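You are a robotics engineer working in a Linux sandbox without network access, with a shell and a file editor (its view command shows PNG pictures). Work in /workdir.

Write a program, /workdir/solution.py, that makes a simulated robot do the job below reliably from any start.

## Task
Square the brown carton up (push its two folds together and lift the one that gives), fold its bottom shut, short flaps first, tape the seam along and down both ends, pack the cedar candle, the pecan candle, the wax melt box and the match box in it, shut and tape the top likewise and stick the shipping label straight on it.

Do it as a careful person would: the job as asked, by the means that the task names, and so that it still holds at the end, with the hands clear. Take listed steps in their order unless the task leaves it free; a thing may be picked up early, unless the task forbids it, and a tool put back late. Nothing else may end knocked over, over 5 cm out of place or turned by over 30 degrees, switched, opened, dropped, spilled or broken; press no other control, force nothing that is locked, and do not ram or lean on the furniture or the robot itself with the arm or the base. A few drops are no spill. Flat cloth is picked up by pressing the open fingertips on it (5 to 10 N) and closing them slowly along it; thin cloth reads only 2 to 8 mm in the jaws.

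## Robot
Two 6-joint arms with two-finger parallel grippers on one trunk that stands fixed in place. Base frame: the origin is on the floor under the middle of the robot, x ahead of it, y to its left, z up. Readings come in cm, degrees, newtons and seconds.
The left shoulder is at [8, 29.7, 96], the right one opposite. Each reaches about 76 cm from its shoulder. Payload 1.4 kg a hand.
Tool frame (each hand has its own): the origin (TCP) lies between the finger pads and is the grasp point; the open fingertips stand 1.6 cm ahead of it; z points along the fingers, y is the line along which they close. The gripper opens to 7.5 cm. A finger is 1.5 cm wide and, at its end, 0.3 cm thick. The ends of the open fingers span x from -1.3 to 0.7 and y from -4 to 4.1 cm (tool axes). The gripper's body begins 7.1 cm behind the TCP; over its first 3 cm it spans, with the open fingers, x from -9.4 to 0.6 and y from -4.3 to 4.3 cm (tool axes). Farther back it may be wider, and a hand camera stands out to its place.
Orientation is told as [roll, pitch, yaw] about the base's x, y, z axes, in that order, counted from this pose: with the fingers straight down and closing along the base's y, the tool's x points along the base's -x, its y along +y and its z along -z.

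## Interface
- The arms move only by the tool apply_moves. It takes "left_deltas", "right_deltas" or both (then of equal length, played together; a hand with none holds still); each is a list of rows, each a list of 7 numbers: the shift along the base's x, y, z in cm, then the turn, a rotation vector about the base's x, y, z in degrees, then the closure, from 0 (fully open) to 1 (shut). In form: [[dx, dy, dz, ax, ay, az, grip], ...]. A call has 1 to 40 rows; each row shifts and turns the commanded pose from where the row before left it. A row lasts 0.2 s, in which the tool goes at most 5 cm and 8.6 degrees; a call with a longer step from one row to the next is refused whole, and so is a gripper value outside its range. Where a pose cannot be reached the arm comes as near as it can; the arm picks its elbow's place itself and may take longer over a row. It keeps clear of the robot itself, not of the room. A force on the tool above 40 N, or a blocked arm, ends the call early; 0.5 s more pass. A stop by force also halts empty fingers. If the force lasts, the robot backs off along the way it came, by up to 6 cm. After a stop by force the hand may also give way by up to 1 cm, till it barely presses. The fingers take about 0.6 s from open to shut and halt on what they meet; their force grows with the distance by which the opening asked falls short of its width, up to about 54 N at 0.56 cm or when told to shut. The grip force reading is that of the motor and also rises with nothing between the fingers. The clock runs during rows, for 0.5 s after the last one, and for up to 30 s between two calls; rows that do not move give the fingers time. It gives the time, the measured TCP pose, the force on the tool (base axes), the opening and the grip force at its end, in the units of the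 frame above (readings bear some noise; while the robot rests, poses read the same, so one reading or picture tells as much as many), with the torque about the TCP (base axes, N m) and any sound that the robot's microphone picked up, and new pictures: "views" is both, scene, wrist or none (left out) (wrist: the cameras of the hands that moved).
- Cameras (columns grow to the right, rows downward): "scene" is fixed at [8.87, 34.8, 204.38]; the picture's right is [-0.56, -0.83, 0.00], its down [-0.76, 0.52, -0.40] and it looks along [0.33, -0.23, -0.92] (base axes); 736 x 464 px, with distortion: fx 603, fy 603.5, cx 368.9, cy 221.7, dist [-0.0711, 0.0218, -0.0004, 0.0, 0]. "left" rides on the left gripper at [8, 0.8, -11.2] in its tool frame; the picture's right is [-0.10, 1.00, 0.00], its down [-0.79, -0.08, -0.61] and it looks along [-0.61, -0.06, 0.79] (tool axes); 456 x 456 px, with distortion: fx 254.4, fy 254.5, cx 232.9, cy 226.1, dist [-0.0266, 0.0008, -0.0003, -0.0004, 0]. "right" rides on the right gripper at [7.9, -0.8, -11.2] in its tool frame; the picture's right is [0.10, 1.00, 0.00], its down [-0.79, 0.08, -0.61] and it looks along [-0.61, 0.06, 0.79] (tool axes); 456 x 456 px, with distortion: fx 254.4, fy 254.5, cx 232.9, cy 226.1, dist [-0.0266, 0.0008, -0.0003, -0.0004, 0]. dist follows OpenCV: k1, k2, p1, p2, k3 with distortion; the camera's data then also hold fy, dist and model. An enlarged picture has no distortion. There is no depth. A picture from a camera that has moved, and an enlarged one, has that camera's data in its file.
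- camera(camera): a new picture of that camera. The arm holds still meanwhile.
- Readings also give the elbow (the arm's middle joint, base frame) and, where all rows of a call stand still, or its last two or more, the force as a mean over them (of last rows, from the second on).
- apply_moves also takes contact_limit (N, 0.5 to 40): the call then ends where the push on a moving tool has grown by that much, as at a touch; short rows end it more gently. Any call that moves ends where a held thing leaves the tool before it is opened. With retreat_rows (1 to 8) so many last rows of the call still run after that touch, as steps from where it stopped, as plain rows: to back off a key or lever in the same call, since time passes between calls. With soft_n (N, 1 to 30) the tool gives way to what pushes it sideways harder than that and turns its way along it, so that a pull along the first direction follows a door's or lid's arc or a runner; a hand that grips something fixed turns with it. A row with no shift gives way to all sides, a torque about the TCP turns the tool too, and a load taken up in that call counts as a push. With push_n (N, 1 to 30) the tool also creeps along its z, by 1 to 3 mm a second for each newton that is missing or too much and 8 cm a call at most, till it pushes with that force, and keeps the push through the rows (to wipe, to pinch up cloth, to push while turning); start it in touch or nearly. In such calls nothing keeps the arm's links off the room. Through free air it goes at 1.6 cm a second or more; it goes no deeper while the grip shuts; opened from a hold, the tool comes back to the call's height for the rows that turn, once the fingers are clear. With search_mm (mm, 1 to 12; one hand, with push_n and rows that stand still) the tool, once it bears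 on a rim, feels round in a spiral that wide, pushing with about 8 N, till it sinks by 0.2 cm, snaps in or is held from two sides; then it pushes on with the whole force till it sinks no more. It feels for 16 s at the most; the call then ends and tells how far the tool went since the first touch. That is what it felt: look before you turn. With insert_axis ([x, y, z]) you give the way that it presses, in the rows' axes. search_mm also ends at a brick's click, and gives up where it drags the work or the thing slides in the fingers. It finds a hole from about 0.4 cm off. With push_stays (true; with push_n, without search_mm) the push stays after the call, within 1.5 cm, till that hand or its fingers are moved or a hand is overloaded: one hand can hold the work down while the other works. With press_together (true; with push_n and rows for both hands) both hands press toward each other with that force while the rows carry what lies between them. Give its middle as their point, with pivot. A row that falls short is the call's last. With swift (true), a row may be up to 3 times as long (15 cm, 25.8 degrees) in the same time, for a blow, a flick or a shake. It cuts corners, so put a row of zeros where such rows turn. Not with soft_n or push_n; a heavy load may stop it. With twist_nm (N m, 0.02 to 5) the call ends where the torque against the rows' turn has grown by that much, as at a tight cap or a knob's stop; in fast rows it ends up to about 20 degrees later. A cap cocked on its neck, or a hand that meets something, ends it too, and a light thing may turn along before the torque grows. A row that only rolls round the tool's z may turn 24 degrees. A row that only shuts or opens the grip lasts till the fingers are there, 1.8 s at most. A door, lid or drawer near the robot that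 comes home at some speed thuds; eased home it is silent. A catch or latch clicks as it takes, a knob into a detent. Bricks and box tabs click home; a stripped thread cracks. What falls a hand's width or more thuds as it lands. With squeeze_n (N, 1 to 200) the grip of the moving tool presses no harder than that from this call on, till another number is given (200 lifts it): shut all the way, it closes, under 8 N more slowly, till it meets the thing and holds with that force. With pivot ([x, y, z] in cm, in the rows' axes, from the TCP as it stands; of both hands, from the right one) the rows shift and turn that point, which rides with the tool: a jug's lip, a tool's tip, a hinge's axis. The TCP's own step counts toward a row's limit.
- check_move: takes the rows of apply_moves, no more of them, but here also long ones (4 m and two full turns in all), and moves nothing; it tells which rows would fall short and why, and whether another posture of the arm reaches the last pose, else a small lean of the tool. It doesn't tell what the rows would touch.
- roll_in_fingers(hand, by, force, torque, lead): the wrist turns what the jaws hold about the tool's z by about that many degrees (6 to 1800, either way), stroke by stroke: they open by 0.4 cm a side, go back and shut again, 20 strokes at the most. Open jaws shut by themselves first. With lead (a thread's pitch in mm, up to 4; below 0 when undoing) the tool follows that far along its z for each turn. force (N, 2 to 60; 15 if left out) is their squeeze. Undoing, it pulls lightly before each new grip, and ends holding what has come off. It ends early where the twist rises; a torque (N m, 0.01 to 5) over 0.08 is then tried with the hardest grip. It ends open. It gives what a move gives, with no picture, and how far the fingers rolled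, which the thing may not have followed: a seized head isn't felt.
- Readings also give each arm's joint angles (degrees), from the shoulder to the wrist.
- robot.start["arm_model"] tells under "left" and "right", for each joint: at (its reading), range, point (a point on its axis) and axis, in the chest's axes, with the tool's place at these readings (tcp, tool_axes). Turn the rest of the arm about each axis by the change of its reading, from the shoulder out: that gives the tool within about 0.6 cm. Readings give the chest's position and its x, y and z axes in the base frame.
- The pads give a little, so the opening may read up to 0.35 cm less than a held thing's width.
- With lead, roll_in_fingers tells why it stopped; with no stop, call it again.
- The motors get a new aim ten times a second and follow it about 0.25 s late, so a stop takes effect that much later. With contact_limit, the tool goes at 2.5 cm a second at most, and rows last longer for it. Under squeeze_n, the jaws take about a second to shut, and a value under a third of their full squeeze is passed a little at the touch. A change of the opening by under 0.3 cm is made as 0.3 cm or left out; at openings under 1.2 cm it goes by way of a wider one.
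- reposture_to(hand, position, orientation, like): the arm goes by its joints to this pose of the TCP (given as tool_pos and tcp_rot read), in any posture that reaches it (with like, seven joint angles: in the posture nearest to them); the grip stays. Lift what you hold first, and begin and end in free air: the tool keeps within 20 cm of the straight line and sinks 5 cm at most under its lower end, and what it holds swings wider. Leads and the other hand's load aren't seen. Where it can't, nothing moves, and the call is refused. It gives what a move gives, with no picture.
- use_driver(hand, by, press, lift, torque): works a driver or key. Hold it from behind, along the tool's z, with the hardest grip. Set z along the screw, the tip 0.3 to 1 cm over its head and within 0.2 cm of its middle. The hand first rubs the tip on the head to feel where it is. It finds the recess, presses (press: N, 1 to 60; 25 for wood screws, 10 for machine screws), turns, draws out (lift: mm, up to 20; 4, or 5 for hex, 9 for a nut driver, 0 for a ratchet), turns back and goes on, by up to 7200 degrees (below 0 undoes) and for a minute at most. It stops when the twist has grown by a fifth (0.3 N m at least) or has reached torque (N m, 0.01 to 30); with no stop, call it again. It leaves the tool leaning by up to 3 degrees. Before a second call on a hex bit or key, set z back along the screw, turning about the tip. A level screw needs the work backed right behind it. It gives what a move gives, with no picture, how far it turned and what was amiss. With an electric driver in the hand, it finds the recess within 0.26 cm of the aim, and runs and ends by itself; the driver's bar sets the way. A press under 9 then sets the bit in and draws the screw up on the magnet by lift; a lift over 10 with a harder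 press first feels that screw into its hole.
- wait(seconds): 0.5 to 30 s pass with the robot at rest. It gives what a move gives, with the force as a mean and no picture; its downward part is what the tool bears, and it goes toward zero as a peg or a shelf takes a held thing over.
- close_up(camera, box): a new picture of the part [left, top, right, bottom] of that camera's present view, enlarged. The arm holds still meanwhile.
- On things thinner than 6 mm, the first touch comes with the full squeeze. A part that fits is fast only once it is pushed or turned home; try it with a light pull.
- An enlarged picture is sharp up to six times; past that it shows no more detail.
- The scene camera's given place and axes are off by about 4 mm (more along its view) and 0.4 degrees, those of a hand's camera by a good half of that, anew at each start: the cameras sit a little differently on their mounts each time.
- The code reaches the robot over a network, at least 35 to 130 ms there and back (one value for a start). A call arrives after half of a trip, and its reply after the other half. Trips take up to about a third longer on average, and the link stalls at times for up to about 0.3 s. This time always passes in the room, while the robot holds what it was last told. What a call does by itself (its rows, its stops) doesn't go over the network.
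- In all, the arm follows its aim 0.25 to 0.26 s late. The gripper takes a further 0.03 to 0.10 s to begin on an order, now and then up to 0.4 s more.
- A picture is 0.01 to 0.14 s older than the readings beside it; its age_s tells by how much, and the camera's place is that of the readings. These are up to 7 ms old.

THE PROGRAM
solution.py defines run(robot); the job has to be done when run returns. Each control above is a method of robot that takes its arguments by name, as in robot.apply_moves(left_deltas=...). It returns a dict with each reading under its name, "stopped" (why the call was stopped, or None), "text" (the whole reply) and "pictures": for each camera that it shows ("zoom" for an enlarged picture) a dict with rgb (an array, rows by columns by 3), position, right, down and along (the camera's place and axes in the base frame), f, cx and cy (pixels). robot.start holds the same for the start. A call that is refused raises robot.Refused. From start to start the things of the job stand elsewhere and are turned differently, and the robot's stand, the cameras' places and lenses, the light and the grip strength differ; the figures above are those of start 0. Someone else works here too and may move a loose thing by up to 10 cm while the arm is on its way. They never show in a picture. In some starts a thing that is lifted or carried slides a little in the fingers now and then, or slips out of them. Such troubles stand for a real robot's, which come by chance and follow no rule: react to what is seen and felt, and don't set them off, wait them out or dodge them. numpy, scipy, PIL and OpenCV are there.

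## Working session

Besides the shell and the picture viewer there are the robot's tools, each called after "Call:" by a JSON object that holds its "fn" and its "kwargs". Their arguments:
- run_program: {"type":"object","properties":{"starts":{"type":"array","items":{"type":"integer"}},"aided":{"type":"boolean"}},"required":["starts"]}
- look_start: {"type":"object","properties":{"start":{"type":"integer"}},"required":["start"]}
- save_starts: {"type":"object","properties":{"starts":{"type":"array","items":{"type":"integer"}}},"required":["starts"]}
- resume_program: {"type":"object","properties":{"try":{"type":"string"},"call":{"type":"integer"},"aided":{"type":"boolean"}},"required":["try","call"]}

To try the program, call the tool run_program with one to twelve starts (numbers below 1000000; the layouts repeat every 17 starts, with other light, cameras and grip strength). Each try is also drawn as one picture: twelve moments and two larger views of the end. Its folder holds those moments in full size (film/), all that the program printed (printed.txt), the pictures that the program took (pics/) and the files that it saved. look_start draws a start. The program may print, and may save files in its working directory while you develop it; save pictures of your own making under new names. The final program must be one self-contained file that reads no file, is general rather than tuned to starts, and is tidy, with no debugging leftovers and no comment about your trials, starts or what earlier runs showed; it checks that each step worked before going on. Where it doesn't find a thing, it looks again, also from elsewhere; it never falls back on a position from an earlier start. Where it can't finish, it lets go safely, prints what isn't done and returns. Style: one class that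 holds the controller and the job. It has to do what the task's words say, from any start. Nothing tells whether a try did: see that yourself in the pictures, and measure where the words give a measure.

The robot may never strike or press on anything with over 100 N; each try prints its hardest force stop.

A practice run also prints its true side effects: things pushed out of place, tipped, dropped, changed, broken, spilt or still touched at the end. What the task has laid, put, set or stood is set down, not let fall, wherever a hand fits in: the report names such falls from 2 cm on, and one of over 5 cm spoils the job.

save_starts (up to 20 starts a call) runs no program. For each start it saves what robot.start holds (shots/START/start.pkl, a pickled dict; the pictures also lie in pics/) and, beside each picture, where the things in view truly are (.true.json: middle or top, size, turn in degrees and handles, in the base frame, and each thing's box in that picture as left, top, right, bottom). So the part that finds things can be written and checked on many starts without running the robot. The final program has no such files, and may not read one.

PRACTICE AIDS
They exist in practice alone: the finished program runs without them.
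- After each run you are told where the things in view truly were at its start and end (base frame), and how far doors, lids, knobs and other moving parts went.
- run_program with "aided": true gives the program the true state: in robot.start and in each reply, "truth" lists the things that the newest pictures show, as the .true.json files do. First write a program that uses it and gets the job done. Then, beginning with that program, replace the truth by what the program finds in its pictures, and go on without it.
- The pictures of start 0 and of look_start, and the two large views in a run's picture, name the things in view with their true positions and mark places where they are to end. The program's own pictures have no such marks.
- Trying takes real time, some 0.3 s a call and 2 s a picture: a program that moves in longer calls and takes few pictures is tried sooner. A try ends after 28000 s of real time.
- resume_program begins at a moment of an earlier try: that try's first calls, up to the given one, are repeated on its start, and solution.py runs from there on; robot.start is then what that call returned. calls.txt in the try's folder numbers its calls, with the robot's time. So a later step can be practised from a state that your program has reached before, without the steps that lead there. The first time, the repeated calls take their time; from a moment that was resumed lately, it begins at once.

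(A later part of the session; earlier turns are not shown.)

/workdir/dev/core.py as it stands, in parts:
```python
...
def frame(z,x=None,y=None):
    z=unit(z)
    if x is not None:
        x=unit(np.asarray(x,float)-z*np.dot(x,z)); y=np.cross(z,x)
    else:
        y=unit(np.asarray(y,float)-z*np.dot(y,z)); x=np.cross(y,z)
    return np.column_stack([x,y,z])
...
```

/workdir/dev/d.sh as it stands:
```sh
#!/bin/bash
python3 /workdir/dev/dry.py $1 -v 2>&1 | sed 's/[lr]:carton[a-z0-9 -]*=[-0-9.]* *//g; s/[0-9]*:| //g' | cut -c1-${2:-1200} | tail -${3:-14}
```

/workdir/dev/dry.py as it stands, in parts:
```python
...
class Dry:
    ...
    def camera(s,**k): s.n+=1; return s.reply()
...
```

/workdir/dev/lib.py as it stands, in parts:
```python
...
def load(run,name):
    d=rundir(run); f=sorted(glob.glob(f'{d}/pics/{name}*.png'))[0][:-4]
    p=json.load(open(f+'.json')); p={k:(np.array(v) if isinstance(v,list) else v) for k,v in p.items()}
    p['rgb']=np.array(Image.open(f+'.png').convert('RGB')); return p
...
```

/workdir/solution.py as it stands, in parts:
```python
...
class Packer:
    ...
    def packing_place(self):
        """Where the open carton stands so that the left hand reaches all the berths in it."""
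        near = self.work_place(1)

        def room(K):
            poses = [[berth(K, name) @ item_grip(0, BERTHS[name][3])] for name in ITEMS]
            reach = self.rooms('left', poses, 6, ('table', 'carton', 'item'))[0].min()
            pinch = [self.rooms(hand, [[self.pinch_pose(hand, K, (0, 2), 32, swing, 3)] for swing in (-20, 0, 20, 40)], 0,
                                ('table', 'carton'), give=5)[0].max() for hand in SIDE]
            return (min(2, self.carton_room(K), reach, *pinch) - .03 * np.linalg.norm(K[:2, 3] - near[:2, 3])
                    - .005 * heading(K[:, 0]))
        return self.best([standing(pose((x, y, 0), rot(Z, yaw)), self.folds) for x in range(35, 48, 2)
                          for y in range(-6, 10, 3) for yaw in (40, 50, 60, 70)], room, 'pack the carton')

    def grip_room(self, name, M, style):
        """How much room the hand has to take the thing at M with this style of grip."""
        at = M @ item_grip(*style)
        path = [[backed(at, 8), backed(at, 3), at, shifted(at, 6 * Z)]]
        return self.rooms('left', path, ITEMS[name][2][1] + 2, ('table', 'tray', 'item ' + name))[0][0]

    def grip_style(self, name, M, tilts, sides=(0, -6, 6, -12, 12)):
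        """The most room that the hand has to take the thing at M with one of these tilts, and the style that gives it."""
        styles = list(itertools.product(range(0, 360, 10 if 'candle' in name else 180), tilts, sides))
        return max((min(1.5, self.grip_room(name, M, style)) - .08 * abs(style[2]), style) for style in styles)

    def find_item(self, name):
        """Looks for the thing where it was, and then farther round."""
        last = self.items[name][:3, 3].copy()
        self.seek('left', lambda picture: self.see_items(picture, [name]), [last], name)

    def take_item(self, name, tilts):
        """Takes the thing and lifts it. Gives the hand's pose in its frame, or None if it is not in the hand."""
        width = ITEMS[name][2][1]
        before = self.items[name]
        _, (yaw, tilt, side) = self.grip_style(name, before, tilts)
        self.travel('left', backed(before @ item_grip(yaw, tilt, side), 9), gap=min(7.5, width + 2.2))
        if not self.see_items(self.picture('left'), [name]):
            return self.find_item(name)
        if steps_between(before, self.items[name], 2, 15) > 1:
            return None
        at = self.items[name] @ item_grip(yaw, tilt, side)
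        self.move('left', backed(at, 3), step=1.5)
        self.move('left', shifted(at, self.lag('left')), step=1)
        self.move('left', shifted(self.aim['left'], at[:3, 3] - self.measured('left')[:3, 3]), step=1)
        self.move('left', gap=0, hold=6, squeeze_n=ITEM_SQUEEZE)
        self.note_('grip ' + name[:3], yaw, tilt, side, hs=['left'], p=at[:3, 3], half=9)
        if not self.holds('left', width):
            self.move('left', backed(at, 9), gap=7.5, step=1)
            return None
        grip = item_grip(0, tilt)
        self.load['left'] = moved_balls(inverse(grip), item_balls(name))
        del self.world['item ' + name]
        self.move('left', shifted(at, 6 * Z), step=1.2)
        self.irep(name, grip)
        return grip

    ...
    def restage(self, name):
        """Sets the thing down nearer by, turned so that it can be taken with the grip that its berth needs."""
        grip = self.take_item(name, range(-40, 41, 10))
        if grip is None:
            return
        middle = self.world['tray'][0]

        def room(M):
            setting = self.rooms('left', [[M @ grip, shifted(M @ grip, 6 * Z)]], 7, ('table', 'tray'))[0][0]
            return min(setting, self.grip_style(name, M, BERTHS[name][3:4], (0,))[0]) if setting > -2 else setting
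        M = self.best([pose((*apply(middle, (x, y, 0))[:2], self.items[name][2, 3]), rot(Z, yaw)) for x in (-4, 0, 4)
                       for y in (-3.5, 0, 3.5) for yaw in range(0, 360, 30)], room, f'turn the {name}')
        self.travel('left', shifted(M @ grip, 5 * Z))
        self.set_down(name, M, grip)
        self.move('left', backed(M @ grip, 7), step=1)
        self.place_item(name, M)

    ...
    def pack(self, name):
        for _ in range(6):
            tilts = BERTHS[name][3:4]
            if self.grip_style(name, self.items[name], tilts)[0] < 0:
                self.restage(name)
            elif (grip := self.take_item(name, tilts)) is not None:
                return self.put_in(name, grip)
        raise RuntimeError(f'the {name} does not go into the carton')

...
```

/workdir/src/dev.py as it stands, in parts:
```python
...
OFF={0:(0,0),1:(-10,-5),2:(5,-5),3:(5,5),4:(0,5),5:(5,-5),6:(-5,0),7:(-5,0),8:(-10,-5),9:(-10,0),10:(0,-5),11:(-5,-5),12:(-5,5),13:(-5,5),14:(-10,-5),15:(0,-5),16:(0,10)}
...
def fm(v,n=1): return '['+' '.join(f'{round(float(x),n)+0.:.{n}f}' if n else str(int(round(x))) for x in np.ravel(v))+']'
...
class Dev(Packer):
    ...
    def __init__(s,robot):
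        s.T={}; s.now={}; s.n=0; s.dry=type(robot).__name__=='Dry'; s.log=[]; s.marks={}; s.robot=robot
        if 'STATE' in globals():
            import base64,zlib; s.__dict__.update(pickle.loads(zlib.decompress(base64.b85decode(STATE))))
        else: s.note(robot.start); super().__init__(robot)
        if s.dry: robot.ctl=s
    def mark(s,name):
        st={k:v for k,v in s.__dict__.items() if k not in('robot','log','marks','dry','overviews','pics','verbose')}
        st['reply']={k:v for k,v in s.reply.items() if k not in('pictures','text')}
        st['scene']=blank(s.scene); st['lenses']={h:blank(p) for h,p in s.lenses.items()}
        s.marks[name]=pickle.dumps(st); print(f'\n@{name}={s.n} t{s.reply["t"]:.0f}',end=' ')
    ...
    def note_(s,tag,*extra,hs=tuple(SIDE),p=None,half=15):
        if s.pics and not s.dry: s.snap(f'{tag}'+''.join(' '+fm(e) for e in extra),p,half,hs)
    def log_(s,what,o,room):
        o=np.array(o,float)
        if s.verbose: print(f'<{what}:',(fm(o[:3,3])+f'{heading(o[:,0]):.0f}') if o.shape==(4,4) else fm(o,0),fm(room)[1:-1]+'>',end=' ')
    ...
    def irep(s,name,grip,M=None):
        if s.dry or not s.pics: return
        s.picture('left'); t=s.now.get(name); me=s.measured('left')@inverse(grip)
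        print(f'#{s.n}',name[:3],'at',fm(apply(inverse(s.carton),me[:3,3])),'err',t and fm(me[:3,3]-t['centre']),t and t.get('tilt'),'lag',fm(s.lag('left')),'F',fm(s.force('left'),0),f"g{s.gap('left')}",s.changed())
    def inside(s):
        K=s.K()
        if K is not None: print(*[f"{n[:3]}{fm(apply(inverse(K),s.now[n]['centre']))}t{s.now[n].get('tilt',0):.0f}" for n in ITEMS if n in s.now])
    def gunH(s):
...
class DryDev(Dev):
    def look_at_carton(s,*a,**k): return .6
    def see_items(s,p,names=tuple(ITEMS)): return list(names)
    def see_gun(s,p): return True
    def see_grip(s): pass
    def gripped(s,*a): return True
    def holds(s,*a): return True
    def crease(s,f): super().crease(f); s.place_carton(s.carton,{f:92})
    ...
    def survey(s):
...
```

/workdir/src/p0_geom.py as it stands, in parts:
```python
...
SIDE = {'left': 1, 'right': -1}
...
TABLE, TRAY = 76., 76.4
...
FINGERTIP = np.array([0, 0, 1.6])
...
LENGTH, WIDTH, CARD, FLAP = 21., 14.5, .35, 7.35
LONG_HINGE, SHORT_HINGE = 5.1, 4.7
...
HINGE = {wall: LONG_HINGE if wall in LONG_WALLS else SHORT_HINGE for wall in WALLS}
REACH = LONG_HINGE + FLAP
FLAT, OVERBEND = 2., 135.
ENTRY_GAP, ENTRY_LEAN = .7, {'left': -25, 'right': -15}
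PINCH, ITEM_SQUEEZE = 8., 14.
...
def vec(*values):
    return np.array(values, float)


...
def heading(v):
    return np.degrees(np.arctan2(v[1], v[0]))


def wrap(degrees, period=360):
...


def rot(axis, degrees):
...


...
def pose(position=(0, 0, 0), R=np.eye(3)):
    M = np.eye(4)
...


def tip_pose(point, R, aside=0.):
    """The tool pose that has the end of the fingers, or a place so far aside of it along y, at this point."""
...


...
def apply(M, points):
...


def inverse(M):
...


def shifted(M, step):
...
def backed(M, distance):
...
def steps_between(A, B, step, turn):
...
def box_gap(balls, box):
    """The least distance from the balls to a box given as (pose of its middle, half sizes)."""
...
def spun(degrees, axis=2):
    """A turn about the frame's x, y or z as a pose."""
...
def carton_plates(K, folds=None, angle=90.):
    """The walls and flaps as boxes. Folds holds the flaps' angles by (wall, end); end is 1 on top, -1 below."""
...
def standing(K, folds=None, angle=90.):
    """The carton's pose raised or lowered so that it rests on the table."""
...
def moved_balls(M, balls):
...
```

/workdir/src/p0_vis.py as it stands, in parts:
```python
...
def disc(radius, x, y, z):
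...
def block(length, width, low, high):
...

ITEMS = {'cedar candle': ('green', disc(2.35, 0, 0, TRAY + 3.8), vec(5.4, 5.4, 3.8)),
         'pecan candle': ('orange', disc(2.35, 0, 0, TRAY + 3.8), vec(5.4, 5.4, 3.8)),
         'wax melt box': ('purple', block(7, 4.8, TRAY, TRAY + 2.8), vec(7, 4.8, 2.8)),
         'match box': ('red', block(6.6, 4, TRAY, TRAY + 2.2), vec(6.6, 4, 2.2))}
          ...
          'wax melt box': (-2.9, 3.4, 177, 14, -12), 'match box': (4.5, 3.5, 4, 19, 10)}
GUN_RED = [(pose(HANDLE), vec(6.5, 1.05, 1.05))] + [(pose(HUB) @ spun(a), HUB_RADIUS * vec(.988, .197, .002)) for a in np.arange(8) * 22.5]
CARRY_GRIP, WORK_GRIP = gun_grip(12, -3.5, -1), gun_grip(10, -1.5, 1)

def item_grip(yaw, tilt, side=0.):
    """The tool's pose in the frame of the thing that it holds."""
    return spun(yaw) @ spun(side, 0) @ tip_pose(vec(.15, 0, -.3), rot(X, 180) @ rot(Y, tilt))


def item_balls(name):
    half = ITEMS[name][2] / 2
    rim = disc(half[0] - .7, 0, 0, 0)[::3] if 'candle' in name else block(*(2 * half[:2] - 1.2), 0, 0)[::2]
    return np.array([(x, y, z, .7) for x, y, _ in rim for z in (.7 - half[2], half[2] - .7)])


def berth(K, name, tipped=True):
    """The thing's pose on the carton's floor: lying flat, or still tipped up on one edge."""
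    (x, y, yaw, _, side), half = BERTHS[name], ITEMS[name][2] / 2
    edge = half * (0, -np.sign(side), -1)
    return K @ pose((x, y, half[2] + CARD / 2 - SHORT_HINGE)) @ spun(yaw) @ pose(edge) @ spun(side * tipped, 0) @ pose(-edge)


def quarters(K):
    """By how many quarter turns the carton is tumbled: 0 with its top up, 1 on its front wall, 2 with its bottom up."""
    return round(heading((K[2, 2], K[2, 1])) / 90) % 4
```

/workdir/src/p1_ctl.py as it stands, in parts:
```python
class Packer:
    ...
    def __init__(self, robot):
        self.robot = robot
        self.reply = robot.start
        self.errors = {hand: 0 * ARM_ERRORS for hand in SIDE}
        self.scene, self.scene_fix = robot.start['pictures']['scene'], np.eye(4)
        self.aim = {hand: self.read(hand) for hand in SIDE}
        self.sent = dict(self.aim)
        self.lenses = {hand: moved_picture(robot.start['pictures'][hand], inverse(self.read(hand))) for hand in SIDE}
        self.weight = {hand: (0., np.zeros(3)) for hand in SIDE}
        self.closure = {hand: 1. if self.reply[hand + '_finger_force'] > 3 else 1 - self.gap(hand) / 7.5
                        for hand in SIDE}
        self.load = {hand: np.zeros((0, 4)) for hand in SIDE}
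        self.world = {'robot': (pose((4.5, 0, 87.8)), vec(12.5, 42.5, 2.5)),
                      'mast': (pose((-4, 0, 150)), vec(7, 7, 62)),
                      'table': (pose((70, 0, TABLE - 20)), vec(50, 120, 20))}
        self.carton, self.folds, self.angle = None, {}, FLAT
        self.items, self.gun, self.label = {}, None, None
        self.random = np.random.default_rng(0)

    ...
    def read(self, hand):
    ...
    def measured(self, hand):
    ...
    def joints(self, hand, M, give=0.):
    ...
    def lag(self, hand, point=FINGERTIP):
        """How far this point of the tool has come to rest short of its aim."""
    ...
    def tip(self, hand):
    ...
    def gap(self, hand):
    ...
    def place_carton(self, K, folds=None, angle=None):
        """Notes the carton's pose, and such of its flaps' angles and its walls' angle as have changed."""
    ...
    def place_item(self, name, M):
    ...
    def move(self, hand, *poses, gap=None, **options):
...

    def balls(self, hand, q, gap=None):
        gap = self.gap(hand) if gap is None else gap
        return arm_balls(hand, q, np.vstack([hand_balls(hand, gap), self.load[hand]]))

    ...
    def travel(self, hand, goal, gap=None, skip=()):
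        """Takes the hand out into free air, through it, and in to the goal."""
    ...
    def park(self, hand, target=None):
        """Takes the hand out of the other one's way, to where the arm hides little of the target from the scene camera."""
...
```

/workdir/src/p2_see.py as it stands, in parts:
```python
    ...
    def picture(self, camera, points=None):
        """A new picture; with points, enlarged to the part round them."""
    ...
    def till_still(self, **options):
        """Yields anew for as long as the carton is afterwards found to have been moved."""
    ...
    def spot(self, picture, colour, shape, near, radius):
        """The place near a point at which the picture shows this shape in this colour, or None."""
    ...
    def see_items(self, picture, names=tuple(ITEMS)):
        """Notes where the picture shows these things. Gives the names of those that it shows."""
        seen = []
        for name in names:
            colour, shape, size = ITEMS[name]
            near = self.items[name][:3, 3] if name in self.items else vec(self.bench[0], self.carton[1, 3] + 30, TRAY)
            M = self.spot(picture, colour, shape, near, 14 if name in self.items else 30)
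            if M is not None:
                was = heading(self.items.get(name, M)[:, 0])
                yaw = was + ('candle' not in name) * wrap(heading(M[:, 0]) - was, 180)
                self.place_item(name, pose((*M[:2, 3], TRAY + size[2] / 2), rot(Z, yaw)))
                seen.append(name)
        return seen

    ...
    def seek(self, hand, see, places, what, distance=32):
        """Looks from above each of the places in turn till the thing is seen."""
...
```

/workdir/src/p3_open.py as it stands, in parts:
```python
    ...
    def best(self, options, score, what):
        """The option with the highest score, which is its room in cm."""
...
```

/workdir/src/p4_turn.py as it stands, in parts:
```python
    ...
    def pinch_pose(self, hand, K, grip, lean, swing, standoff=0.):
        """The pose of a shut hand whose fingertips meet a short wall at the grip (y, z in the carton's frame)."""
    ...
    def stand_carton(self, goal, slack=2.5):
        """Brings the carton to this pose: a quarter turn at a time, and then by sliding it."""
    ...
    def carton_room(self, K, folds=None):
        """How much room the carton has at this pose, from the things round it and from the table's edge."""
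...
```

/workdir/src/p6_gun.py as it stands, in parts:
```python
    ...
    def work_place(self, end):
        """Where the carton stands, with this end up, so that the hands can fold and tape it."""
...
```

```bash
cd /workdir && cat dev/pk3.py dev/dry.py dev/show.py dev/lib.py; tail -c 3500 runs/066_start5/printed.txt; ls runs/066_start5 runs/066_start5/film
```

```text
exec(open('/workdir/dev/lib.py').read())
for i in range(10,17):
    T=pickle.load(open(f'/workdir/dev/T{i}.pkl','rb')); o=[]
    for n,(_,_,sz) in ITEMS.items():
        t=T[n]; M=pose(t['centre'],rot(Z,t['yaw'])); best=None
        if 'candle' in n:
            ok=[tt for tt in range(0,40,2) if max(solve_joints('left',M@spun(y)@tip_pose(vec(0,0,-.3),np.diag([1.,-1,-1])@rot(Y,tt)))[1] for y in range(0,360,15))>4]
            o.append(f"{n[:3]} {fm(M[:2,3],0)} t{ok[0] if ok else None}-{ok[-1] if ok else None}")
        else:
            ok=[abs(s) for s in range(-40,41,2) for y in (0,180) if solve_joints('left',M@spun(y)@spun(s,0)@tip_pose(vec(0,0,-.5),np.diag([1.,-1,-1])@rot(Y,15)))[1]>4]
            o.append(f"{n[:3]} {fm(M[:2,3],0)}{t['yaw']:.0f} s{min(ok,default=None)}")
    print(i,*o,sep=' | ')
print(np.diag([1.,-1,-1])@rot(Y,15))
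#!/usr/bin/env python3
"""kinematic dry run of solution.py: dry.py START | dry.py RUN:CALL [-v]"""
import io,contextlib,os,sys
exec(open('/workdir/dev/lib.py').read())
class Dry:
    class Refused(Exception): pass
    def __init__(s,arg):
        i=s.layout=int(arg)%17; s.start=pickle.load(open(f'/workdir/shots/{i}/start.pkl','rb')); s.start['truth']=list(truth_of(i).values())
        if 'STATE' in ns:
            import base64,zlib; st=pickle.loads(zlib.decompress(base64.b85decode(ns['STATE']))); s.start.update(st['reply']); s.start['truth']=list(st['now'].values())
        s.n=0; s.msg=[]; s.ctl=None
        s.M={h:pose(s.start[h+'_tool_pos'],rpy(*s.start[h+'_tcp_rot'])) for h in SIDE}; s.g={h:s.start[h+'_finger_gap'] for h in SIDE}
        if 'STATE' in ns: s.M=dict(st['sent'])
    def sag(s,h):
        w,p=s.ctl.weight[h]; return loaded(h,s.M[h],-w*Z,apply(s.M[h],p)) if w else s.M[h]
    def reply(s):
        r=dict(s.start); r['stopped']=None; r['text']=''
        for k in [k for k in r if 'out of reach' in k]: del r[k]
        for h in SIDE:
            M=s.sag(h); r[h+'_tool_pos']=list(M[:3,3]); r[h+'_tcp_rot']=list(Rotation.from_matrix(M[:3,:3]@DOWN).as_euler('xyz',degrees=True)); r[h+'_finger_gap']=s.g[h]
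        r['pictures']=dict(s.start['pictures'],zoom=s.start['pictures']['scene']); return r
    def apply_moves(s,left_deltas=None,right_deltas=None,**kw):
        s.n+=1; D={h:d for h,d in zip(SIDE,(left_deltas,right_deltas)) if d}; W={}; c=s.ctl
        def w(k,v,lim):
            if v<lim: W[k]=min(W.get(k,99),round(float(v),1))
        for i in range(len(next(iter(D.values())))):
            for h,d in D.items():
                r=d[i]; assert np.linalg.norm(r[:3])<=5 and np.linalg.norm(r[3:6])<=8.6
                s.M[h]=pose(s.M[h][:3,3]+r[:3],Rotation.from_rotvec(r[3:6],degrees=True).as_matrix()@s.M[h][:3,:3]); s.g[h]=7.5*(1-r[6])
            Q={h:solve_joints(h,s.sag(h)) for h in SIDE}; B={h:c.balls(h,solve_joints(h,true_pose(h,s.sag(h),c.errors[h]))[0],s.g[h]) for h in SIDE}
            for h in D:
                q,m=Q[h]; w(f'{h[0]}:j{np.minimum(q-JOINT_LOW,JOINT_HIGH-q).argmin()}',m,4)
                for k,b in c.world.items(): w(f'{h[0]}:{k}',box_gap(B[h],b),1.5 if k in('robot','mast') else .5)
            w('arms',arm_gap(B['left'],B['right']),1.5)
        if W: s.msg.append(f'{c.n+1}:'+' '.join(f'{k}={v}' for k,v in W.items()))
        return s.reply()
    def camera(s,**k): s.n+=1; return s.reply()
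    close_up=wait=camera
if __name__=='__main__':
    os.chdir('/tmp'); ns={}; exec(open('/workdir/solution.py').read(),ns)
    d=Dry(sys.argv[1])
    try:
        with contextlib.redirect_stdout(sys.stdout if '-v' in sys.argv else io.StringIO()): ns['run'](d)
    finally: print(' | '.join(d.msg) or 'clear', f'({d.n} calls)')
exec(open('/workdir/dev/lib.py').read())
a=sys.argv[1:]; o={'h':400,'c':3}
for k in o:
    for x in a[1:]:
        if x[0]==k: o[k]=int(x[1:]); a.remove(x)
show(a[0],list(map(int,a[1:])),o['h'],o['c'])
import sys,json,glob,pickle
from PIL import Image
for f in sorted(glob.glob('/workdir/src/p[0-8]*.py')): pass
exec(''.join(open(f).read() for f in sorted(glob.glob('/workdir/src/p[0-8]*.py')))+open('/workdir/src/dev.py').read())
def rundir(run): return sorted(glob.glob('/workdir/runs/*'))[-1] if run=='L' else (run if '/' in run else glob.glob(f'/workdir/runs/{run}*')[0])
def load(run,name):
    d=rundir(run); f=sorted(glob.glob(f'{d}/pics/{name}*.png'))[0][:-4]
    p=json.load(open(f+'.json')); p={k:(np.array(v) if isinstance(v,list) else v) for k,v in p.items()}
    p['rgb']=np.array(Image.open(f+'.png').convert('RGB')); return p
def ortho(pic,x0,x1,y0,y1,z,k=40,grid=1,M=np.eye(4)):
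    xs=x1-(np.arange(int((x1-x0)*k))+.5)/k; ys=y1-(np.arange(int((y1-y0)*k))+.5)/k
    P=apply(M,np.stack(np.broadcast_arrays(xs[:,None],ys[None,:],z),-1))
    uv=project(pic,P).astype(np.float32)
    im=cv2.remap(pic['rgb'],uv[...,0],uv[...,1],cv2.INTER_CUBIC)
    if grid:
        for x in range(int(np.ceil(x0)),int(x1)+1):
            if x%grid: continue
            cv2.putText(im,str(x),(0,int((x1-x)*k)+4),0,.35,(255,255,0))
            for y in range(int(np.ceil(y0)),int(y1)+1):
                if y%grid==0: cv2.circle(im,(int((y1-y)*k),int((x1-x)*k)),1,(0,255,255),-1)
        for y in range(int(np.ceil(y0)),int(y1)+1):
            if y%grid==0: cv2.putText(im,str(y),(int((y1-y)*k)-7,10),0,.35,(255,255,0))
    return im
def save(*ims,out='/workdir/dev/o.png',cols=None,s=1):
    if s!=1: ims=[cv2.resize(i,None,fx=s,fy=s,interpolation=cv2.INTER_AREA if s<1 else cv2.INTER_CUBIC) for i in ims]
    cols=cols or len(ims); h=max(i.shape[0] for i in ims); w=max(i.shape[1] for i in ims)
    W=np.zeros((h*((len(ims)+cols-1)//cols),w*cols,3),np.uint8)
    for j,i in enumerate(ims):
        if i.ndim==2: i=np.dstack([i]*3)
        W[(j//cols)*h:(j//cols)*h+i.shape[0],(j%cols)*w:(j%cols)*w+i.shape[1]]=i
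    Image.fromarray(W).save(out)
def truth_of(i):
    Tt={}
    for c in ['scene','left','right']:
        for t in json.load(open(f'/workdir/shots/{i}/pics/000_{c}.true.json'))['things']: Tt[t['name']]=t
    return Tt
OFF={0:(0,0),1:(-10,-5),2:(5,-5),3:(5,5),4:(0,5),5:(5,-5),6:(-5,0),7:(-5,0),8:(-10,-5),9:(-10,0),10:(0,-5),11:(-5,-5),12:(-5,5),13:(-5,5),14:(-10,-5),15:(0,-5),16:(0,10)}
def overlay(pic,boxes,im=None,col=None,sp=.4):
    im=pic['rgb'].copy() if im is None else im
    n,l,nr,o=visible_edges({"balls":np.zeros((0,4)),**pic},boxes,sp)
    for p,oo in zip(project(pic,on_boxes(boxes,n,l)),o): cv2.circle(im,(int(p[0]*16),int(p[1]*16)),10,col or ((0,255,0) if oo else (0,200,255)),-1,cv2.LINE_AA,4)
    return im
def shot(i,cam='scene'):
    st=pickle.load(open(f'/workdir/shots/{i}/start.pkl','rb')); p=st['pictures'][cam]
    return {k:np.array(v) if isinstance(v,list) else v for k,v in p.items()},st
def logged(run):
    out={}
    for r in pickle.load(open(rundir(run)+'/replies.pkl','rb')):
        if 'pic' in r: r['pic']['rgb']=cv2.imdecode(r['pic']['rgb'],1)
        out[r['n']]=r
    return out
def show(run,ns,h=400,cols=3):
    L=logged(run); al=[n for n in L if 'pic' in L[n]]; ims=[]
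    for n in ns:
        n=al[n] if n<0 else min(al,key=lambda a:abs(a-n)); i=L[n]['pic']['rgb']; i=cv2.resize(i,(int(i.shape[1]*h/i.shape[0]),h),interpolation=cv2.INTER_AREA)
        cv2.putText(i,str(n),(2,14),0,.5,(255,255,0)); ims.append(i)
    save(*ims,cols=min(cols,len(ims)))
 lag [-0.3 -0.4 0.1] F [0 0 0] g5.35 
#381 ced at [-4.6 -2.5 5.7] err [1.0 0.6 -0.5] 18 lag [-0.3 -0.1 0.0] F [1 0 0] g5.35 lb92
#383 ced at [-4.3 -2.1 0.2] err [1.1 0.8 -0.4] 15 lag [0.2 0.2 0.4] F [-2 1 0] g5.35 
#386 ced at [-2.6 -3.7 -2.3] err [1.0 0.7 -0.4] 17 lag [0.3 -0.1 0.5] F [-3 2 0] g5.35 rb91
<in: [] 1.3 1.3 1.4 1.5 1.9 2.6 3.5 3.3> 
@ced=388 t687 ced[-2.5 -3.4 -2.5]t9 pec[20.9 0.2 -2.9]t0 wax[24.7 -6.8 -3.4]t0 mat[28.9 4.7 -3.7]t0
#396 grip pec [230.0] [18.0] [0.0] |l [54.6 21.0 77.7] F[-2 0 1] g5.3 K[44.0 2.3 81.2]
#398 pec at [20.9 0.9 1.1] err [0.6 0.7 -0.2] 3 lag [0.6 0.0 1.9] F [0 0 -2] g5.35 
<in: [] 1.5 1.5 1.6 1.7 2.1 2.6 3.3 3.7> #401 saw q0.38/2  err[0.6 0.5 0.1]-0,-0 | 
#403 saw q0.40/2  err[0.6 0.5 0.1]-1,-1 | 
<in: [] 1.6 1.5 1.6 1.7 2.1 2.6 3.3 4.1> #405 pec at [4.2 -1.5 15.4] err [0.8 0.6 -0.2] 11 lag [0.2 0.0 0.1] F [-3 2 -2] g5.35 
#407 pec at [4.1 -2.3 10.5] err [0.8 0.7 -0.2] 8 lag [0.0 0.3 0.0] F [1 -2 0] g5.35 bb90
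#409 pec at [4.3 -2.2 3.9] err [0.8 0.6 -0.1] 15 lag [0.4 0.2 1.6] F [2 -3 -1] g5.35 rb91
#411 pec at [4.8 -2.6 -0.1] err [0.7 0.4 -0.2] 16 lag [0.2 0.0 0.7] F [-2 2 0] g5.35 
#414 pec at [2.8 -2.9 -2.1] err [0.5 0.3 -0.1] 16 lag [-0.1 -0.1 0.3] F [-1 1 0] g5.35 lb91
<in: [] 1.0 1.0 1.1 1.3 1.9 2.6 4.2 4.5> 
@pec=416 t733 ced[-2.6 -3.5 -2.6]t8 pec[3.0 -3.1 -2.5]t3 wax[24.6 -6.8 -3.5]t0 mat[28.8 4.7 -3.8]t0
#424 grip wax [0.0] [-30.0] [-12.0] |l [62.7 21.6 77.2] F[-5 0 0] g5.2 lb90
#426 wax at [25.3 -6.1 1.7] err [0.6 1.2 -0.3] 1 lag [0.1 0.0 0.8] F [-3 1 0] g5.15 
<turn the wax melt box: [55.0 21.8 77.8]90 1.1> #430 wax at [21.8 0.4 -3.2] err [0.6 1.0 -0.3] 12 lag [-0.6 -0.3 -0.1] F [0 1 0] g5.15 
#439 grip wax [180.0] [14.0] [0.0] |l [55.1 21.4 77.0] F[-1 1 0] g4.7 
#441 wax at [21.4 0.6 0.6] err [0.6 0.7 -0.5] 2 lag [0.4 0.0 1.9] F [0 1 -1] g4.73 
<in: [] 0.4 1.7 1.8 1.9 2.4 2.6 2.7 2.7> #444 saw q0.38/2  err[0.6 0.4 0.0]0,-0 | rb91 K[43.9 2.3 81.2]
#446 saw q0.38/2  err[0.6 0.4 0.0]1,1 | 
<in: [] 0.5 1.7 1.9 1.8 2.5 3.0 2.8 2.8> #448 wax at [-3.8 1.1 14.2] err [0.9 0.6 -0.4] 5 lag [0.1 -0.2 0.6] F [-3 1 -2] g4.73 
#450 wax at [-3.9 0.8 9.6] err [0.8 0.5 -0.5] 2 lag [0.0 -0.3 0.3] F [-4 3 -1] g4.73 
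#452 wax at [-4.1 0.8 4.6] err [0.7 0.6 -0.4] 7 lag [-0.1 -0.2 0.2] F [-4 3 -2] g4.73 
#454 wax at [-4.6 1.3 0.3] err [0.9 0.6 -0.4] 3 lag [-0.3 0.4 -0.5] F [3 -2 3] g4.73 rb90
#457 wax at [-3.5 1.5 -0.8] err [0.7 0.8 -0.6] 5 lag [-1.7 2.4 -3.2] F [1 -1 6] g4.73 
<in: [] 0.3 1.4 1.4 1.4 2.2 2.9 2.7 2.7> 
@wax=459 t799 ced[-2.6 -4.3 -2.6]t7 pec[2.9 -3.0 -2.6]t5 wax[-4.0 1.5 -3.1]t0 mat[28.9 4.7 -3.7]t0
#467 grip mat [0.0] [19.0] [0.0] |l [54.2 30.7 77.2] F[-4 1 0] g3.9 K[44.0 2.3 81.2]
#469 mat at [28.9 4.8 0.8] err [0.4 0.7 0.2] 2 lag [0.2 -0.1 1.4] F [-1 1 -1] g3.92 
<in: [] 0.2 1.7 2.0 2.1 2.4 2.9 2.8 2.8> #472 saw q0.37/2  err[0.6 0.5 0.1]0,0 | 
#474 saw q0.37/2  err[0.6 0.5 0.0]1,1 | fb90
<in: [] 0.2 1.7 2.0 2.1 2.4 2.9 2.8 2.8> #476 mat at [4.0 0.5 14.5] err [0.6 0.5 0.1] 11 lag [-0.4 -0.4 -0.1] F [-1 1 0] g3.92 
#478 mat at [3.8 0.2 9.2] err [0.7 0.7 0.0] 5 lag [-0.1 0.0 0.1] F [-2 3 -2] g3.92 
#480 mat at [4.6 0.1 4.6] err [0.8 0.7 0.1] 3 lag [-0.3 0.2 -0.2] F [1 0 1] g3.92 rb90
#482 mat at [5.1 1.2 0.3] err [0.6 0.8 0.0] 2 lag [-1.1 1.0 -1.0] F [1 -2 5] g3.92 
#485 mat at [4.2 0.9 -0.9] err [0.3 0.6 -0.2] 3 lag [-3.9 2.8 -4.6] F [-1 0 8] g3.89 ft-8
<in: [] 0.1 1.6 1.6 1.6 2.0 3.1 3.3 3.0> 
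@mat=487 t844 ced[-2.6 -4.3 -2.6]t7 pec[3.5 -4.6 -2.6]t0 wax[-4.0 1.5 -3.1]t0 mat[4.3 0.6 -3.4]t0
runs/066_start5:
calls.txt
film
film.png
marks.pkl
pics
printed.txt
replies.pkl
solution.py

runs/066_start5/film:
00_462s.png
01_490s.png
02_518s.png
03_546s.png
04_582s.png
05_613s.png
06_647s.png
07_687s.png
08_724s.png
09_762s.png
10_806s.png
11_844s.png
```

View /workdir/start0/pics/000_scene.png

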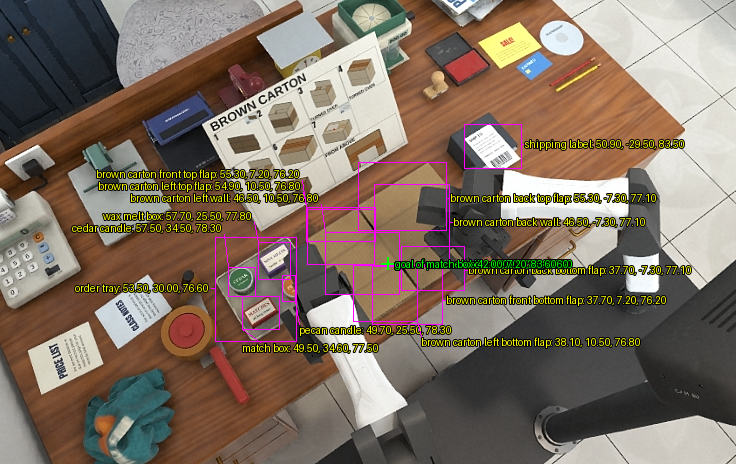

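```bash
cd /workdir && python3 - <<'E'
import re
s=open('src/p0_vis.py').read()
a=s.index("ITEMS = {"); b=s.index("GUN_RED =")
s=s[:a]+'''ITEMS = {'wax melt box': ('purple', block(7, 4.8, 0, 2.8), vec(7, 4.8, 2.8)),
         'match box': ('red', block(6.6, 4, 0, 2.2), vec(6.6, 4, 2.2)),
         'cedar candle': ('green', disc(2.35, 0, 0, 3.8), vec(5.4, 5.4, 3.8)),
         'pecan candle': ('orange', disc(2.35, 0, 0, 3.8), vec(5.4, 5.4, 3.8))}
# Where the goods go in the carton, clear of the short flaps' sweep: x, y as they are set down, y in the end, and the
# hand's tilt away from its camera.
BERTHS = {'wax melt box': (-2.5, .3, 4.85, 14), 'match box': (4.9, .3, 5.25, 19),
          'cedar candle': (-2, -2.8, -4.55, 12), 'pecan candle': (2, -.6, -.6, 12)}
'''+s[b:]
a=s.index("def item_grip"); b=s.index("def item_balls")
s=s[:a]+'''def item_grip(name, yaw, tilt, side=0.):
    """The tool's pose in the frame of the thing that it holds."""
    height = max(ITEMS[name][2][2] / 2 - 1.8, -.3)
    return spun(yaw) @ spun(side, 0) @ tip_pose(vec(.2, 0, height), rot(X, 180) @ rot(Y, tilt))


'''+s[b:]
a=s.index("def berth"); b=s.index("def quarters")
s=s[:a]+'''def lean_inside(y):
    """The turn that keeps the wrist midway between the long flaps while the fingers are on the carton's floor at y."""
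    return spun(np.degrees(np.arcsin((y - 2.9) / 19)), 0)


def berth(name, x, y):
    """The thing's pose in the carton's frame as it meets the floor with one edge, to come to lie at this place."""
    half = ITEMS[name][2] / 2
    return pose((x, y + half[1], FLOOR)) @ lean_inside(y) @ pose(half * (0, -1, 1)) @ spun(180 * (BERTHS[name][0] < 0))


'''+s[b:]
open('src/p0_vis.py','w').write(s)
s=open('src/p0_geom.py').read()
s=s.replace("REACH = LONG_HINGE + FLAP\n","REACH, FLOOR = LONG_HINGE + FLAP, CARD / 2 - SHORT_HINGE\n")
open('src/p0_geom.py','w').write(s)
s=open('src/p1_ctl.py').read()
s=s.replace("self.items, self.gun, self.label = {}, None, None","self.items, self.packed, self.gun, self.label = {}, {}, None, None")
s=s.replace('''    def balls(self, hand, q, gap=None):''','''    def reach(self, hand, M, step=1.):
        """Takes the hand to M, leading it by what it trails."""
        self.move(hand, shifted(M, self.lag(hand).clip(-.8, .8)), step=step)
        for _ in range(2):
            off = apply(M, FINGERTIP) - self.tip(hand)
            if np.linalg.norm(off) > .2:
                self.move(hand, shifted(self.aim[hand], off.clip(-.7, .7)), step=step)

    def balls(self, hand, q, gap=None):''')
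open('src/p1_ctl.py','w').write(s)
s=open('src/p2_see.py').read()
s=s.replace("M = self.spot(picture, colour, shape, near, 14 if","M = self.spot(picture, colour, shape + TRAY * Z, near, 14 if")
open('src/p2_see.py','w').write(s)
E
cat > src/p7_pack.py <<'E'

    # ---- packing

    def packing_place(self):
        """Where the open carton stands so that the left hand reaches all the berths in it."""
        near = self.work_place(1)

        def room(K):
            poses = [[K @ berth(name, x, y) @ item_grip(name, 0, tilt)] for name, (x, y, _, tilt) in BERTHS.items()]
            reach = self.rooms('left', poses, 6, ('table', 'carton', 'item'))[0].min()
            pinch = [self.rooms(hand, [[self.pinch_pose(hand, K, (0, 2), 32, swing, 3)] for swing in (-20, 0, 20, 40)], 0,
                                ('table', 'carton'), give=5)[0].max() for hand in SIDE]
            return (min(2, self.carton_room(K), reach, *pinch) - .03 * np.linalg.norm(K[:2, 3] - near[:2, 3])
                    - .005 * heading(K[:, 0]))
        return self.best([standing(pose((x, y, 0), rot(Z, yaw)), self.folds) for x in range(35, 48, 2)
                          for y in range(-6, 10, 3) for yaw in (40, 50, 60, 70)], room, 'pack the carton')

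    def grip_room(self, name, M, style):
        """How much room the hand has to take the thing at M with this style of grip."""
        at = M @ item_grip(name, *style)
        path = [[backed(at, 8), backed(at, 3), at, shifted(at, 6 * Z)]]
        return self.rooms('left', path, ITEMS[name][2][1] + 2, ('table', 'tray', 'item ' + name))[0][0]

    def grip_style(self, name, M, tilts, sides=(0, -6, 6, -12, 12)):
        """The most room that the hand has to take the thing at M with one of these tilts, and the style that gives it."""
        styles = list(itertools.product(range(0, 360, 10 if 'candle' in name else 180), tilts, sides))
        return max((min(1.5, self.grip_room(name, M, style)) - .08 * abs(style[2]), style) for style in styles)

    def find_item(self, name):
        """Looks for the thing where it was, and then farther round."""
        last = self.items[name][:3, 3].copy()
        self.seek('left', lambda picture: self.see_items(picture, [name]), [last], name)

    def grasp(self, name, at, tilt):
        """Shuts the fingers on the thing. Gives the hand's pose in its frame, or None if it is not between them."""
        self.reach('left', at)
        self.move('left', gap=0, hold=6, squeeze_n=ITEM_SQUEEZE)
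        self.note_('grip ' + name[:3], tilt, hs=['left'], p=at[:3, 3], half=9)
        if not self.holds('left', ITEMS[name][2][1]):
            return None
        grip = item_grip(name, 0, tilt) @ pose(apply(inverse(at), self.measured('left')[:3, 3]) * (1, 0, 1))
        self.load['left'] = moved_balls(inverse(grip), item_balls(name))
        return grip

    def take_item(self, name, tilts):
        """Takes the thing and lifts it. Gives the hand's pose in its frame, or None if it is not in the hand."""
        before = self.items[name]
        _, style = self.grip_style(name, before, tilts)
        self.travel('left', backed(before @ item_grip(name, *style), 9), gap=min(7.5, ITEMS[name][2][1] + 2.2))
        if not self.see_items(self.picture('left'), [name]):
            return self.find_item(name)
        if steps_between(before, self.items[name], 2, 15) > 1:
            return None
        at = self.items[name] @ item_grip(name, *style)
        self.move('left', backed(at, 3), step=1.5)
        grip = self.grasp(name, at, style[1])
        if grip is None:
            self.move('left', backed(at, 9), gap=7.5, step=1)
        else:
            del self.world['item ' + name]
            self.move('left', shifted(at, 7 * Z), step=1.2)
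            self.irep(name, grip)
        return grip

    def holds(self, hand, width):
        return abs(self.gap(hand) + .15 - width) < .6

    def set_down(self, name, at):
        """Lowers the held thing from just above this pose of the hand till it stands, and opens the fingers a little."""
        self.reach('left', shifted(at, .6 * Z), .7)
        self.move('left', shifted(self.aim['left'], -(1.1 + max(self.lag('left')[2], 0)) * Z), step=.5)
        self.move('left', gap=ITEMS[name][2][1] + .9, hold=3)
        self.load['left'] = np.zeros((0, 4))

    def restage(self, name):
        """Sets the thing down nearer by, turned so that it can be taken with the grip that its berth needs."""
        grip = self.take_item(name, range(-40, 41, 10))
        if grip is None:
            return
        middle = self.world['tray'][0]

        def room(M):
            setting = self.rooms('left', [[M @ grip, shifted(M @ grip, 6 * Z)]], 7, ('table', 'tray'))[0][0]
            return min(setting, self.grip_style(name, M, BERTHS[name][3:], (0,))[0]) if setting > -2 else setting
        M = self.best([pose((*apply(middle, (x, y, 0))[:2], self.items[name][2, 3]), rot(Z, yaw)) for x in (-4, 0, 4)
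                       for y in (-3.5, 0, 3.5) for yaw in range(0, 360, 30)], room, f'turn the {name}')
        self.travel('left', shifted(M @ grip, 5 * Z))
        self.set_down(name, M @ grip)
        self.move('left', backed(M @ grip, 7), step=1)
        self.place_item(name, M)

    def way_in(self, at, gap, name=None):
        """Poses that lead down to this one in the carton, each as clear as can be of the walls and of all goods but the named."""
        K = self.carton
        boxes = [box for part, box in carton_plates(K, self.folds).items() if not part.endswith('-1')]
        boxes += [(K @ M, ITEMS[other][2] / 2) for other, M in self.packed.items() if other != name]
        steps = self.random.uniform(-1, 1, (600, 4)) * self.random.random((600, 1)) ** .5 * (1.6, 1.6, 8, 6)
        turns = Rotation.from_rotvec(steps[:, 2:] @ K[:3, :2].T, degrees=True).as_matrix()
        way, rooms = [at], []
        for rise in (.8, *[2.4] * 8):
            poses = np.array([pose(way[-1][:3, 3] + K[:3, :3] @ (*step[:2], rise), R @ way[-1][:3, :3]) for step, R in zip(steps, turns)])
            q, margin = self.joints('left', poses)
            balls = self.balls('left', q, gap)
            room = np.array([margin / 3, *(box_gap(balls, box) for box in boxes)])
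            k = np.argmin(np.exp(-2 * room.clip(-5)).sum(0) + steps ** 2 @ (.01, .01, .0005, .0005))
            way.append(poses[k])
            rooms.append(room[:, k].min())
        self.log_('in', [], rooms[:4])
        return way[:0:-1]

    def enter(self, inside, gap, name=None, opening=None):
        """Takes the hand down to just above this pose in the carton's frame. Gives that pose in the base frame."""
        for _ in self.till_still():
            self.travel('left', self.way_in(self.carton @ inside, gap, name)[0], gap=opening)
        way = self.way_in(self.carton @ inside, gap, name)
        for part in (way[:2], way[2:5], way[5:7], way[7:]):
            self.move('left', *(shifted(M, self.lag('left').clip(-.8, .8) * (1, 1, 0)) for M in part), step=1)
        return self.carton @ inside

    def leave(self, at, name):
        """Takes the hand up out of the carton, and sees where the thing lies in it."""
        self.move('left', *self.way_in(at, self.gap('left'), name)[::-1], step=1.2)
        self.look_at_carton()
        if not self.see_packed(self.picture('left'), name):
            self.seek('left', lambda picture: self.see_packed(picture, name), [self.carton[:3, 3]] * 2, name)

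    def see_packed(self, picture, wanted):
        """Notes where the picture shows the goods in the carton. False if it does not show the wanted one there."""
        seen = []
        for name in {*self.packed, wanted}:
            colour, shape, size = ITEMS[name]
            M = self.spot(picture, colour, shape + (self.carton[2, 3] + FLOOR) * Z, self.carton[:3, 3], 10)
            if M is not None:
                M = inverse(self.carton) @ M
                self.packed[name] = pose((*M[:2, 3], FLOOR + size[2] / 2)) @ spun(wrap(heading(M[:, 0]), 180) * ('candle' not in name))
                seen.append(name)
        self.inside(seen)
        return wanted in seen

    def put_in(self, name, grip):
        """Lowers the thing that the hand holds onto the carton's floor, and takes the hand out again."""
        at = self.enter(berth(name, *BERTHS[name][:2]) @ grip, ITEMS[name][2][1], name)
        self.irep(name, grip)
        self.set_down(name, at)
        self.irep(name, grip)
        self.leave(at, name)

    def shove(self, name):
        """Pushes the thing along the carton's floor to a long wall, with the back of one finger."""
        (side, _, goal, tilt), M, half = BERTHS[name], self.packed[name], ITEMS[name][2] / 2
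        way = np.sign(goal)
        first, last = M[1, 3] - way * (half[1] + 1.2) - .2, goal - way * (half[1] + .2) - .2
        end = np.clip(last, -1.8, -.3)
        x = np.sign(side) * max(M[0, 3] * np.sign(side) + .3, 1.8)
        finger = lambda y: (pose((x, y, FLOOR + max(1, 2 * half[2] - 1.8))) @ lean_inside(y) @ spun(180 * (side < 0))
                            @ tip_pose(np.zeros(3), rot(X, 180) @ rot(Y, tilt)))
        self.reach('left', self.enter(finger(first), 0, opening=0))
        self.irep(name, np.eye(4))
        self.reach('left', self.carton @ finger(end), .5)
        self.move('left', gap=2 * abs(last - end), hold=3)
        self.irep(name, np.eye(4))
        self.move('left', self.carton @ finger(end - .5 * way), gap=0)
        self.leave(self.carton @ finger(end - .5 * way), name)

    def pack(self, name):
        for _ in range(6):
            tilts = BERTHS[name][3:]
            if name in self.packed:
                if abs(BERTHS[name][2]) - abs(self.packed[name][1, 3]) < .7:
                    return
                self.shove(name)
            elif self.grip_style(name, self.items[name], tilts)[0] < 0:
                self.restage(name)
            elif (grip := self.take_item(name, tilts)) is not None:
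                self.put_in(name, grip)
        raise RuntimeError(f'the {name} does not go into the carton')
E
python3 - <<'E'
s=open('/workdir/src/dev.py').read()
s=s.replace('''    def inside(s):
        K=s.K()
        if K is not None: print(*[f"{n[:3]}{fm(apply(inverse(K),s.now[n]['centre']))}t{s.now[n].get('tilt',0):.0f}" for n in ITEMS if n in s.now])''','''    def inside(s,seen=()):
        K=s.K(); tr=lambda n: f"={fm(apply(inverse(K),s.now[n]['centre']))}t{s.now[n].get('tilt',0):.0f}" if K is not None and n in s.now else ''
        print(f'#{s.n}',*[f"{n[:3]}{'?'*(n not in seen)}{fm(M[:2,3])}{heading(M[:,0]):.0f}"+tr(n) for n,M in s.packed.items()])''')
s=s.replace("        if s.dry: robot.ctl=s\n","        if s.dry: robot.ctl=s\n        s.__dict__.setdefault('packed',{})\n")
s=s.replace("    def see_gun(s,p): return True\n","""    def see_gun(s,p): return True
    def see_packed(s,p,n):
        s.packed[n]=pose((BERTHS[n][0],BERTHS[n][1+(n in s.packed)],FLOOR+ITEMS[n][2][2]/2)); return True
""")
open('/workdir/src/dev.py','w').write(s)
E
cat > dev/f9.py <<'E'
def experiment(c):
    c.pics=True
    if quarters(c.carton): c.stand_carton(c.packing_place()); c.mark('flipped')
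    c.park('right',c.carton[:3,3])
    for n in ITEMS:
        c.pack(n); c.mark(n[:3])
E
dev/b.sh dev/f9.py 066:flipped && time dev/d.sh 5 1500 8
```

```text
<turn the wax melt box: [55.0 21.8 77.8]90 -1.1> <turn the wax melt box: [55.2 29.8 77.8]-120 -1.1> <in: [] 1.0 1.8 1.8 1.9> <in: [] 1.0 1.8 1.7 1.8> <in: [] 0.8 1.4 1.4 1.4> <in: [] 0.7 1.2 2.4 2.7> <in: [] 0.8 1.4 2.1 2.5> <in: [] 0.9 1.6 2.3 2.6> 
@wax=413 t633 <in: [] 0.3 1.7 2.1 2.2> <in: [] 0.2 1.6 2.1 2.1> <in: [] 0.2 1.6 1.8 1.8> <in: [] 0.3 1.4 2.5 2.6> <in: [] 0.3 1.6 2.6 2.5> <in: [] 0.3 1.6 2.5 2.6> 
@mat=440 t633 <in: [] 1.1 1.4 1.6 1.6> <in: [] 0.9 1.5 1.5 1.6> <in: [] 0.8 1.1 1.2 1.4> <in: [] 0.8 1.6 2.3 2.6> <in: [] 0.7 1.5 2.4 2.7> <in: [] 1.0 2.0 2.5 2.8> 
@ced=467 t633 <in: [] 0.4 1.5 1.6 1.6> <in: [] 0.4 1.5 1.6 1.5> <in: [] 0.6 1.1 1.1 1.2> 
@pec=483 t633 364:l:item pecan candle=-0.0 | 365:l:item pecan candle=-0.3 l:tray=-0.6 | 366:l:item wax melt box=-1.6 l:tray=0.1 | 367:l:tray=0.0 l:j2=-1.5 | 370:l:item pecan candle=-2.0 l:tray=-0.2 | 371:l:item pecan candle=-1.9 l:tray=-1.3 l:table=-0.1 | 372:l:table=-0.1 l:item pecan candle=-0.8 l:tray=-1.3 | 373:l:item pecan candle=-0.6 | 377:l:item pecan candle=0.0 l:tray=0.0 | 378:l:item pecan candle=-1.8 l:tray=0.0 l:item wax melt box=-1.5 | 379:l:item pecan candle=-1.8 l:tray=0.4 | 382:l:item match box=-1.1 l:tray=-0.2 | 383:l:item match box=-1.3 l:tray=-1.3 l:table=-0.1 | 384:l:table=-0.1 l:item match box=-1.1 l:tray=-1.3 | 385:l:item match box=0.1 l:tray=0.2 | 390:l:item cedar candle=0.2 l:item match box=0.1 l:tray=0.2 | 391:l:item match box=-1.2 l:tray=0.2 l:item wax melt box=-1.6 | 392:l:item match box=-1.0 l:tray=0.4 | 399:l:table=0.3 | 400:l:table=0.3 | 414:l:j3=-0.9 | 417:l:item cedar candle=0.5 l:tray=-0.1 | 418:l:item pecan candle=0.1 l:item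 match box=-1.3 l:tray=-0.1 | 419:l:tray=0.4 | 426:l:table=0.3 | 427:l:table=0.3 | 445:l:item cedar candle=-1.9 | 446:l:tray=0.2 | 447:l:j3=3.7 | 453:l:table=0.4 | 454:l:table=0.4 | 471:l:item pecan candle=-0.1 | 472:l:item pecan candle=-1.9 | 473:l:tray=0.4 | 480:l:table=0.4 | 481:l:table=0.4 (124 calls)resume 066_start5 359

real	0m24.253s
user	0m23.050s
sys	0m0.477s
```

```bash
cd /workdir && cat > dev/pk4.py <<'E'
exec(open('/workdir/dev/dry.py').read().split("if __name__")[0]); ns={}
for i in range(17):
    c=DryDev(Dry(i)); c.verbose=False; c.park=lambda *a:None; c.survey(); c.place_carton(standing(pose((43+OFF[i][0]*.4,2,0),rot(Z,60))),angle=90)
    del c.world['gun head'],c.world['gun handle']
    o=[f"{i} e{c.edge} tray{fm(c.world['tray'][0][:2,3],0)}{heading(c.world['tray'][0][:,0]):.0f}"]
    for n in ITEMS:
        M=c.items[n]; a=c.grip_style(n,M,BERTHS[n][3:]); t=f"{n[:3]}{fm(M[:2,3],0)} {a[0]:.1f}"
        if a[0]<0: b=c.grip_style(n,M,range(-40,41,10)); t+=f" any {b[0]:.1f}{fm(b[1],0)}"
        o.append(t)
    print(*o,sep=' | ')
E
python3 dev/pk4.py
```

```text
0 e30 tray[54 30]-90 | wax[58 26] -0.0 any 0.0[0 0 6] | mat[50 35] 1.2 | ced[58 34] 1.5 | pec[50 26] 1.5
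1 e20 tray[44 25]-90 | wax[48 20] 0.8 | mat[40 30] 1.1 | ced[48 30] 1.5 | pec[40 20] 1.5
2 e35 tray[59 26]-89 | wax[63 21] -9.2 any -7.6[180 -30 -12] | mat[55 30] 1.1 | ced[63 30] 0.8 | pec[55 21] 1.5
3 e35 tray[59 36]-90 | wax[63 31] -12.6 any -2.5[0 -10 12] | mat[55 40] 0.8 | ced[63 40] 0.7 | pec[55 31] 1.5
4 e30 tray[54 35]-90 | wax[58 30] -0.0 any 0.0[0 0 6] | mat[50 40] 1.1 | ced[58 40] 1.5 | pec[50 30] 1.5
5 e35 tray[58 25]-91 | wax[62 20] -0.8 any -0.8[0 20 12] | mat[54 30] 1.2 | ced[62 29] 0.9 | pec[54 21] 1.5
6 e25 tray[46 30]-91 | wax[50 25] 0.8 | mat[42 34] 1.2 | ced[50 34] 1.5 | pec[42 25] 1.5
7 e25 tray[49 30]-90 | wax[53 26] 0.8 | mat[44 35] 1.1 | ced[52 34] 1.5 | pec[45 26] 1.5
8 e20 tray[35 23]-11 | wax[40 26] 0.9 | mat[30 20] -1.2 any -0.0[180 -10 0] | ced[31 28] 1.5 | pec[38 18] 1.0
9 e20 tray[42 30]-91 | wax[46 25] 0.8 | mat[38 35] 1.2 | ced[46 34] 1.5 | pec[38 26] 1.5
10 e30 tray[55 26]171 | wax[50 23] -63.2 any 1.0[0 0 0] | mat[61 30] -55.2 any 1.2[0 -20 0] | ced[59 22] 1.0 | pec[52 31] 1.5
11 e25 tray[49 25]-86 | wax[54 21] 0.8 | mat[45 30] 1.2 | ced[53 30] 1.5 | pec[46 20] 0.9
12 e25 tray[47 36]163 | wax[42 34] 0.8 | mat[52 39] -31.0 any 1.3[0 -10 0] | ced[50 31] 1.5 | pec[44 41] 1.5
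13 e25 tray[46 37]-82 | wax[51 33] 0.9 | mat[42 41] 1.1 | ced[50 42] 1.5 | pec[43 32] 1.5
14 e20 tray[35 24]82 | wax[31 29] 0.8 | mat[38 19] 0.1 | ced[30 20] 1.5 | pec[39 28] 1.5
15 e30 tray[45 26]88 | wax[41 31] 0.8 | mat[49 22] 0.6 | ced[41 22] 1.5 | pec[49 31] 1.5
16 e30 tray[54 40]-90 | wax[58 36] -0.0 any 0.0[0 0 6] | mat[50 45] 1.0 | ced[58 44] 1.5 | pec[50 36] 1.5
```

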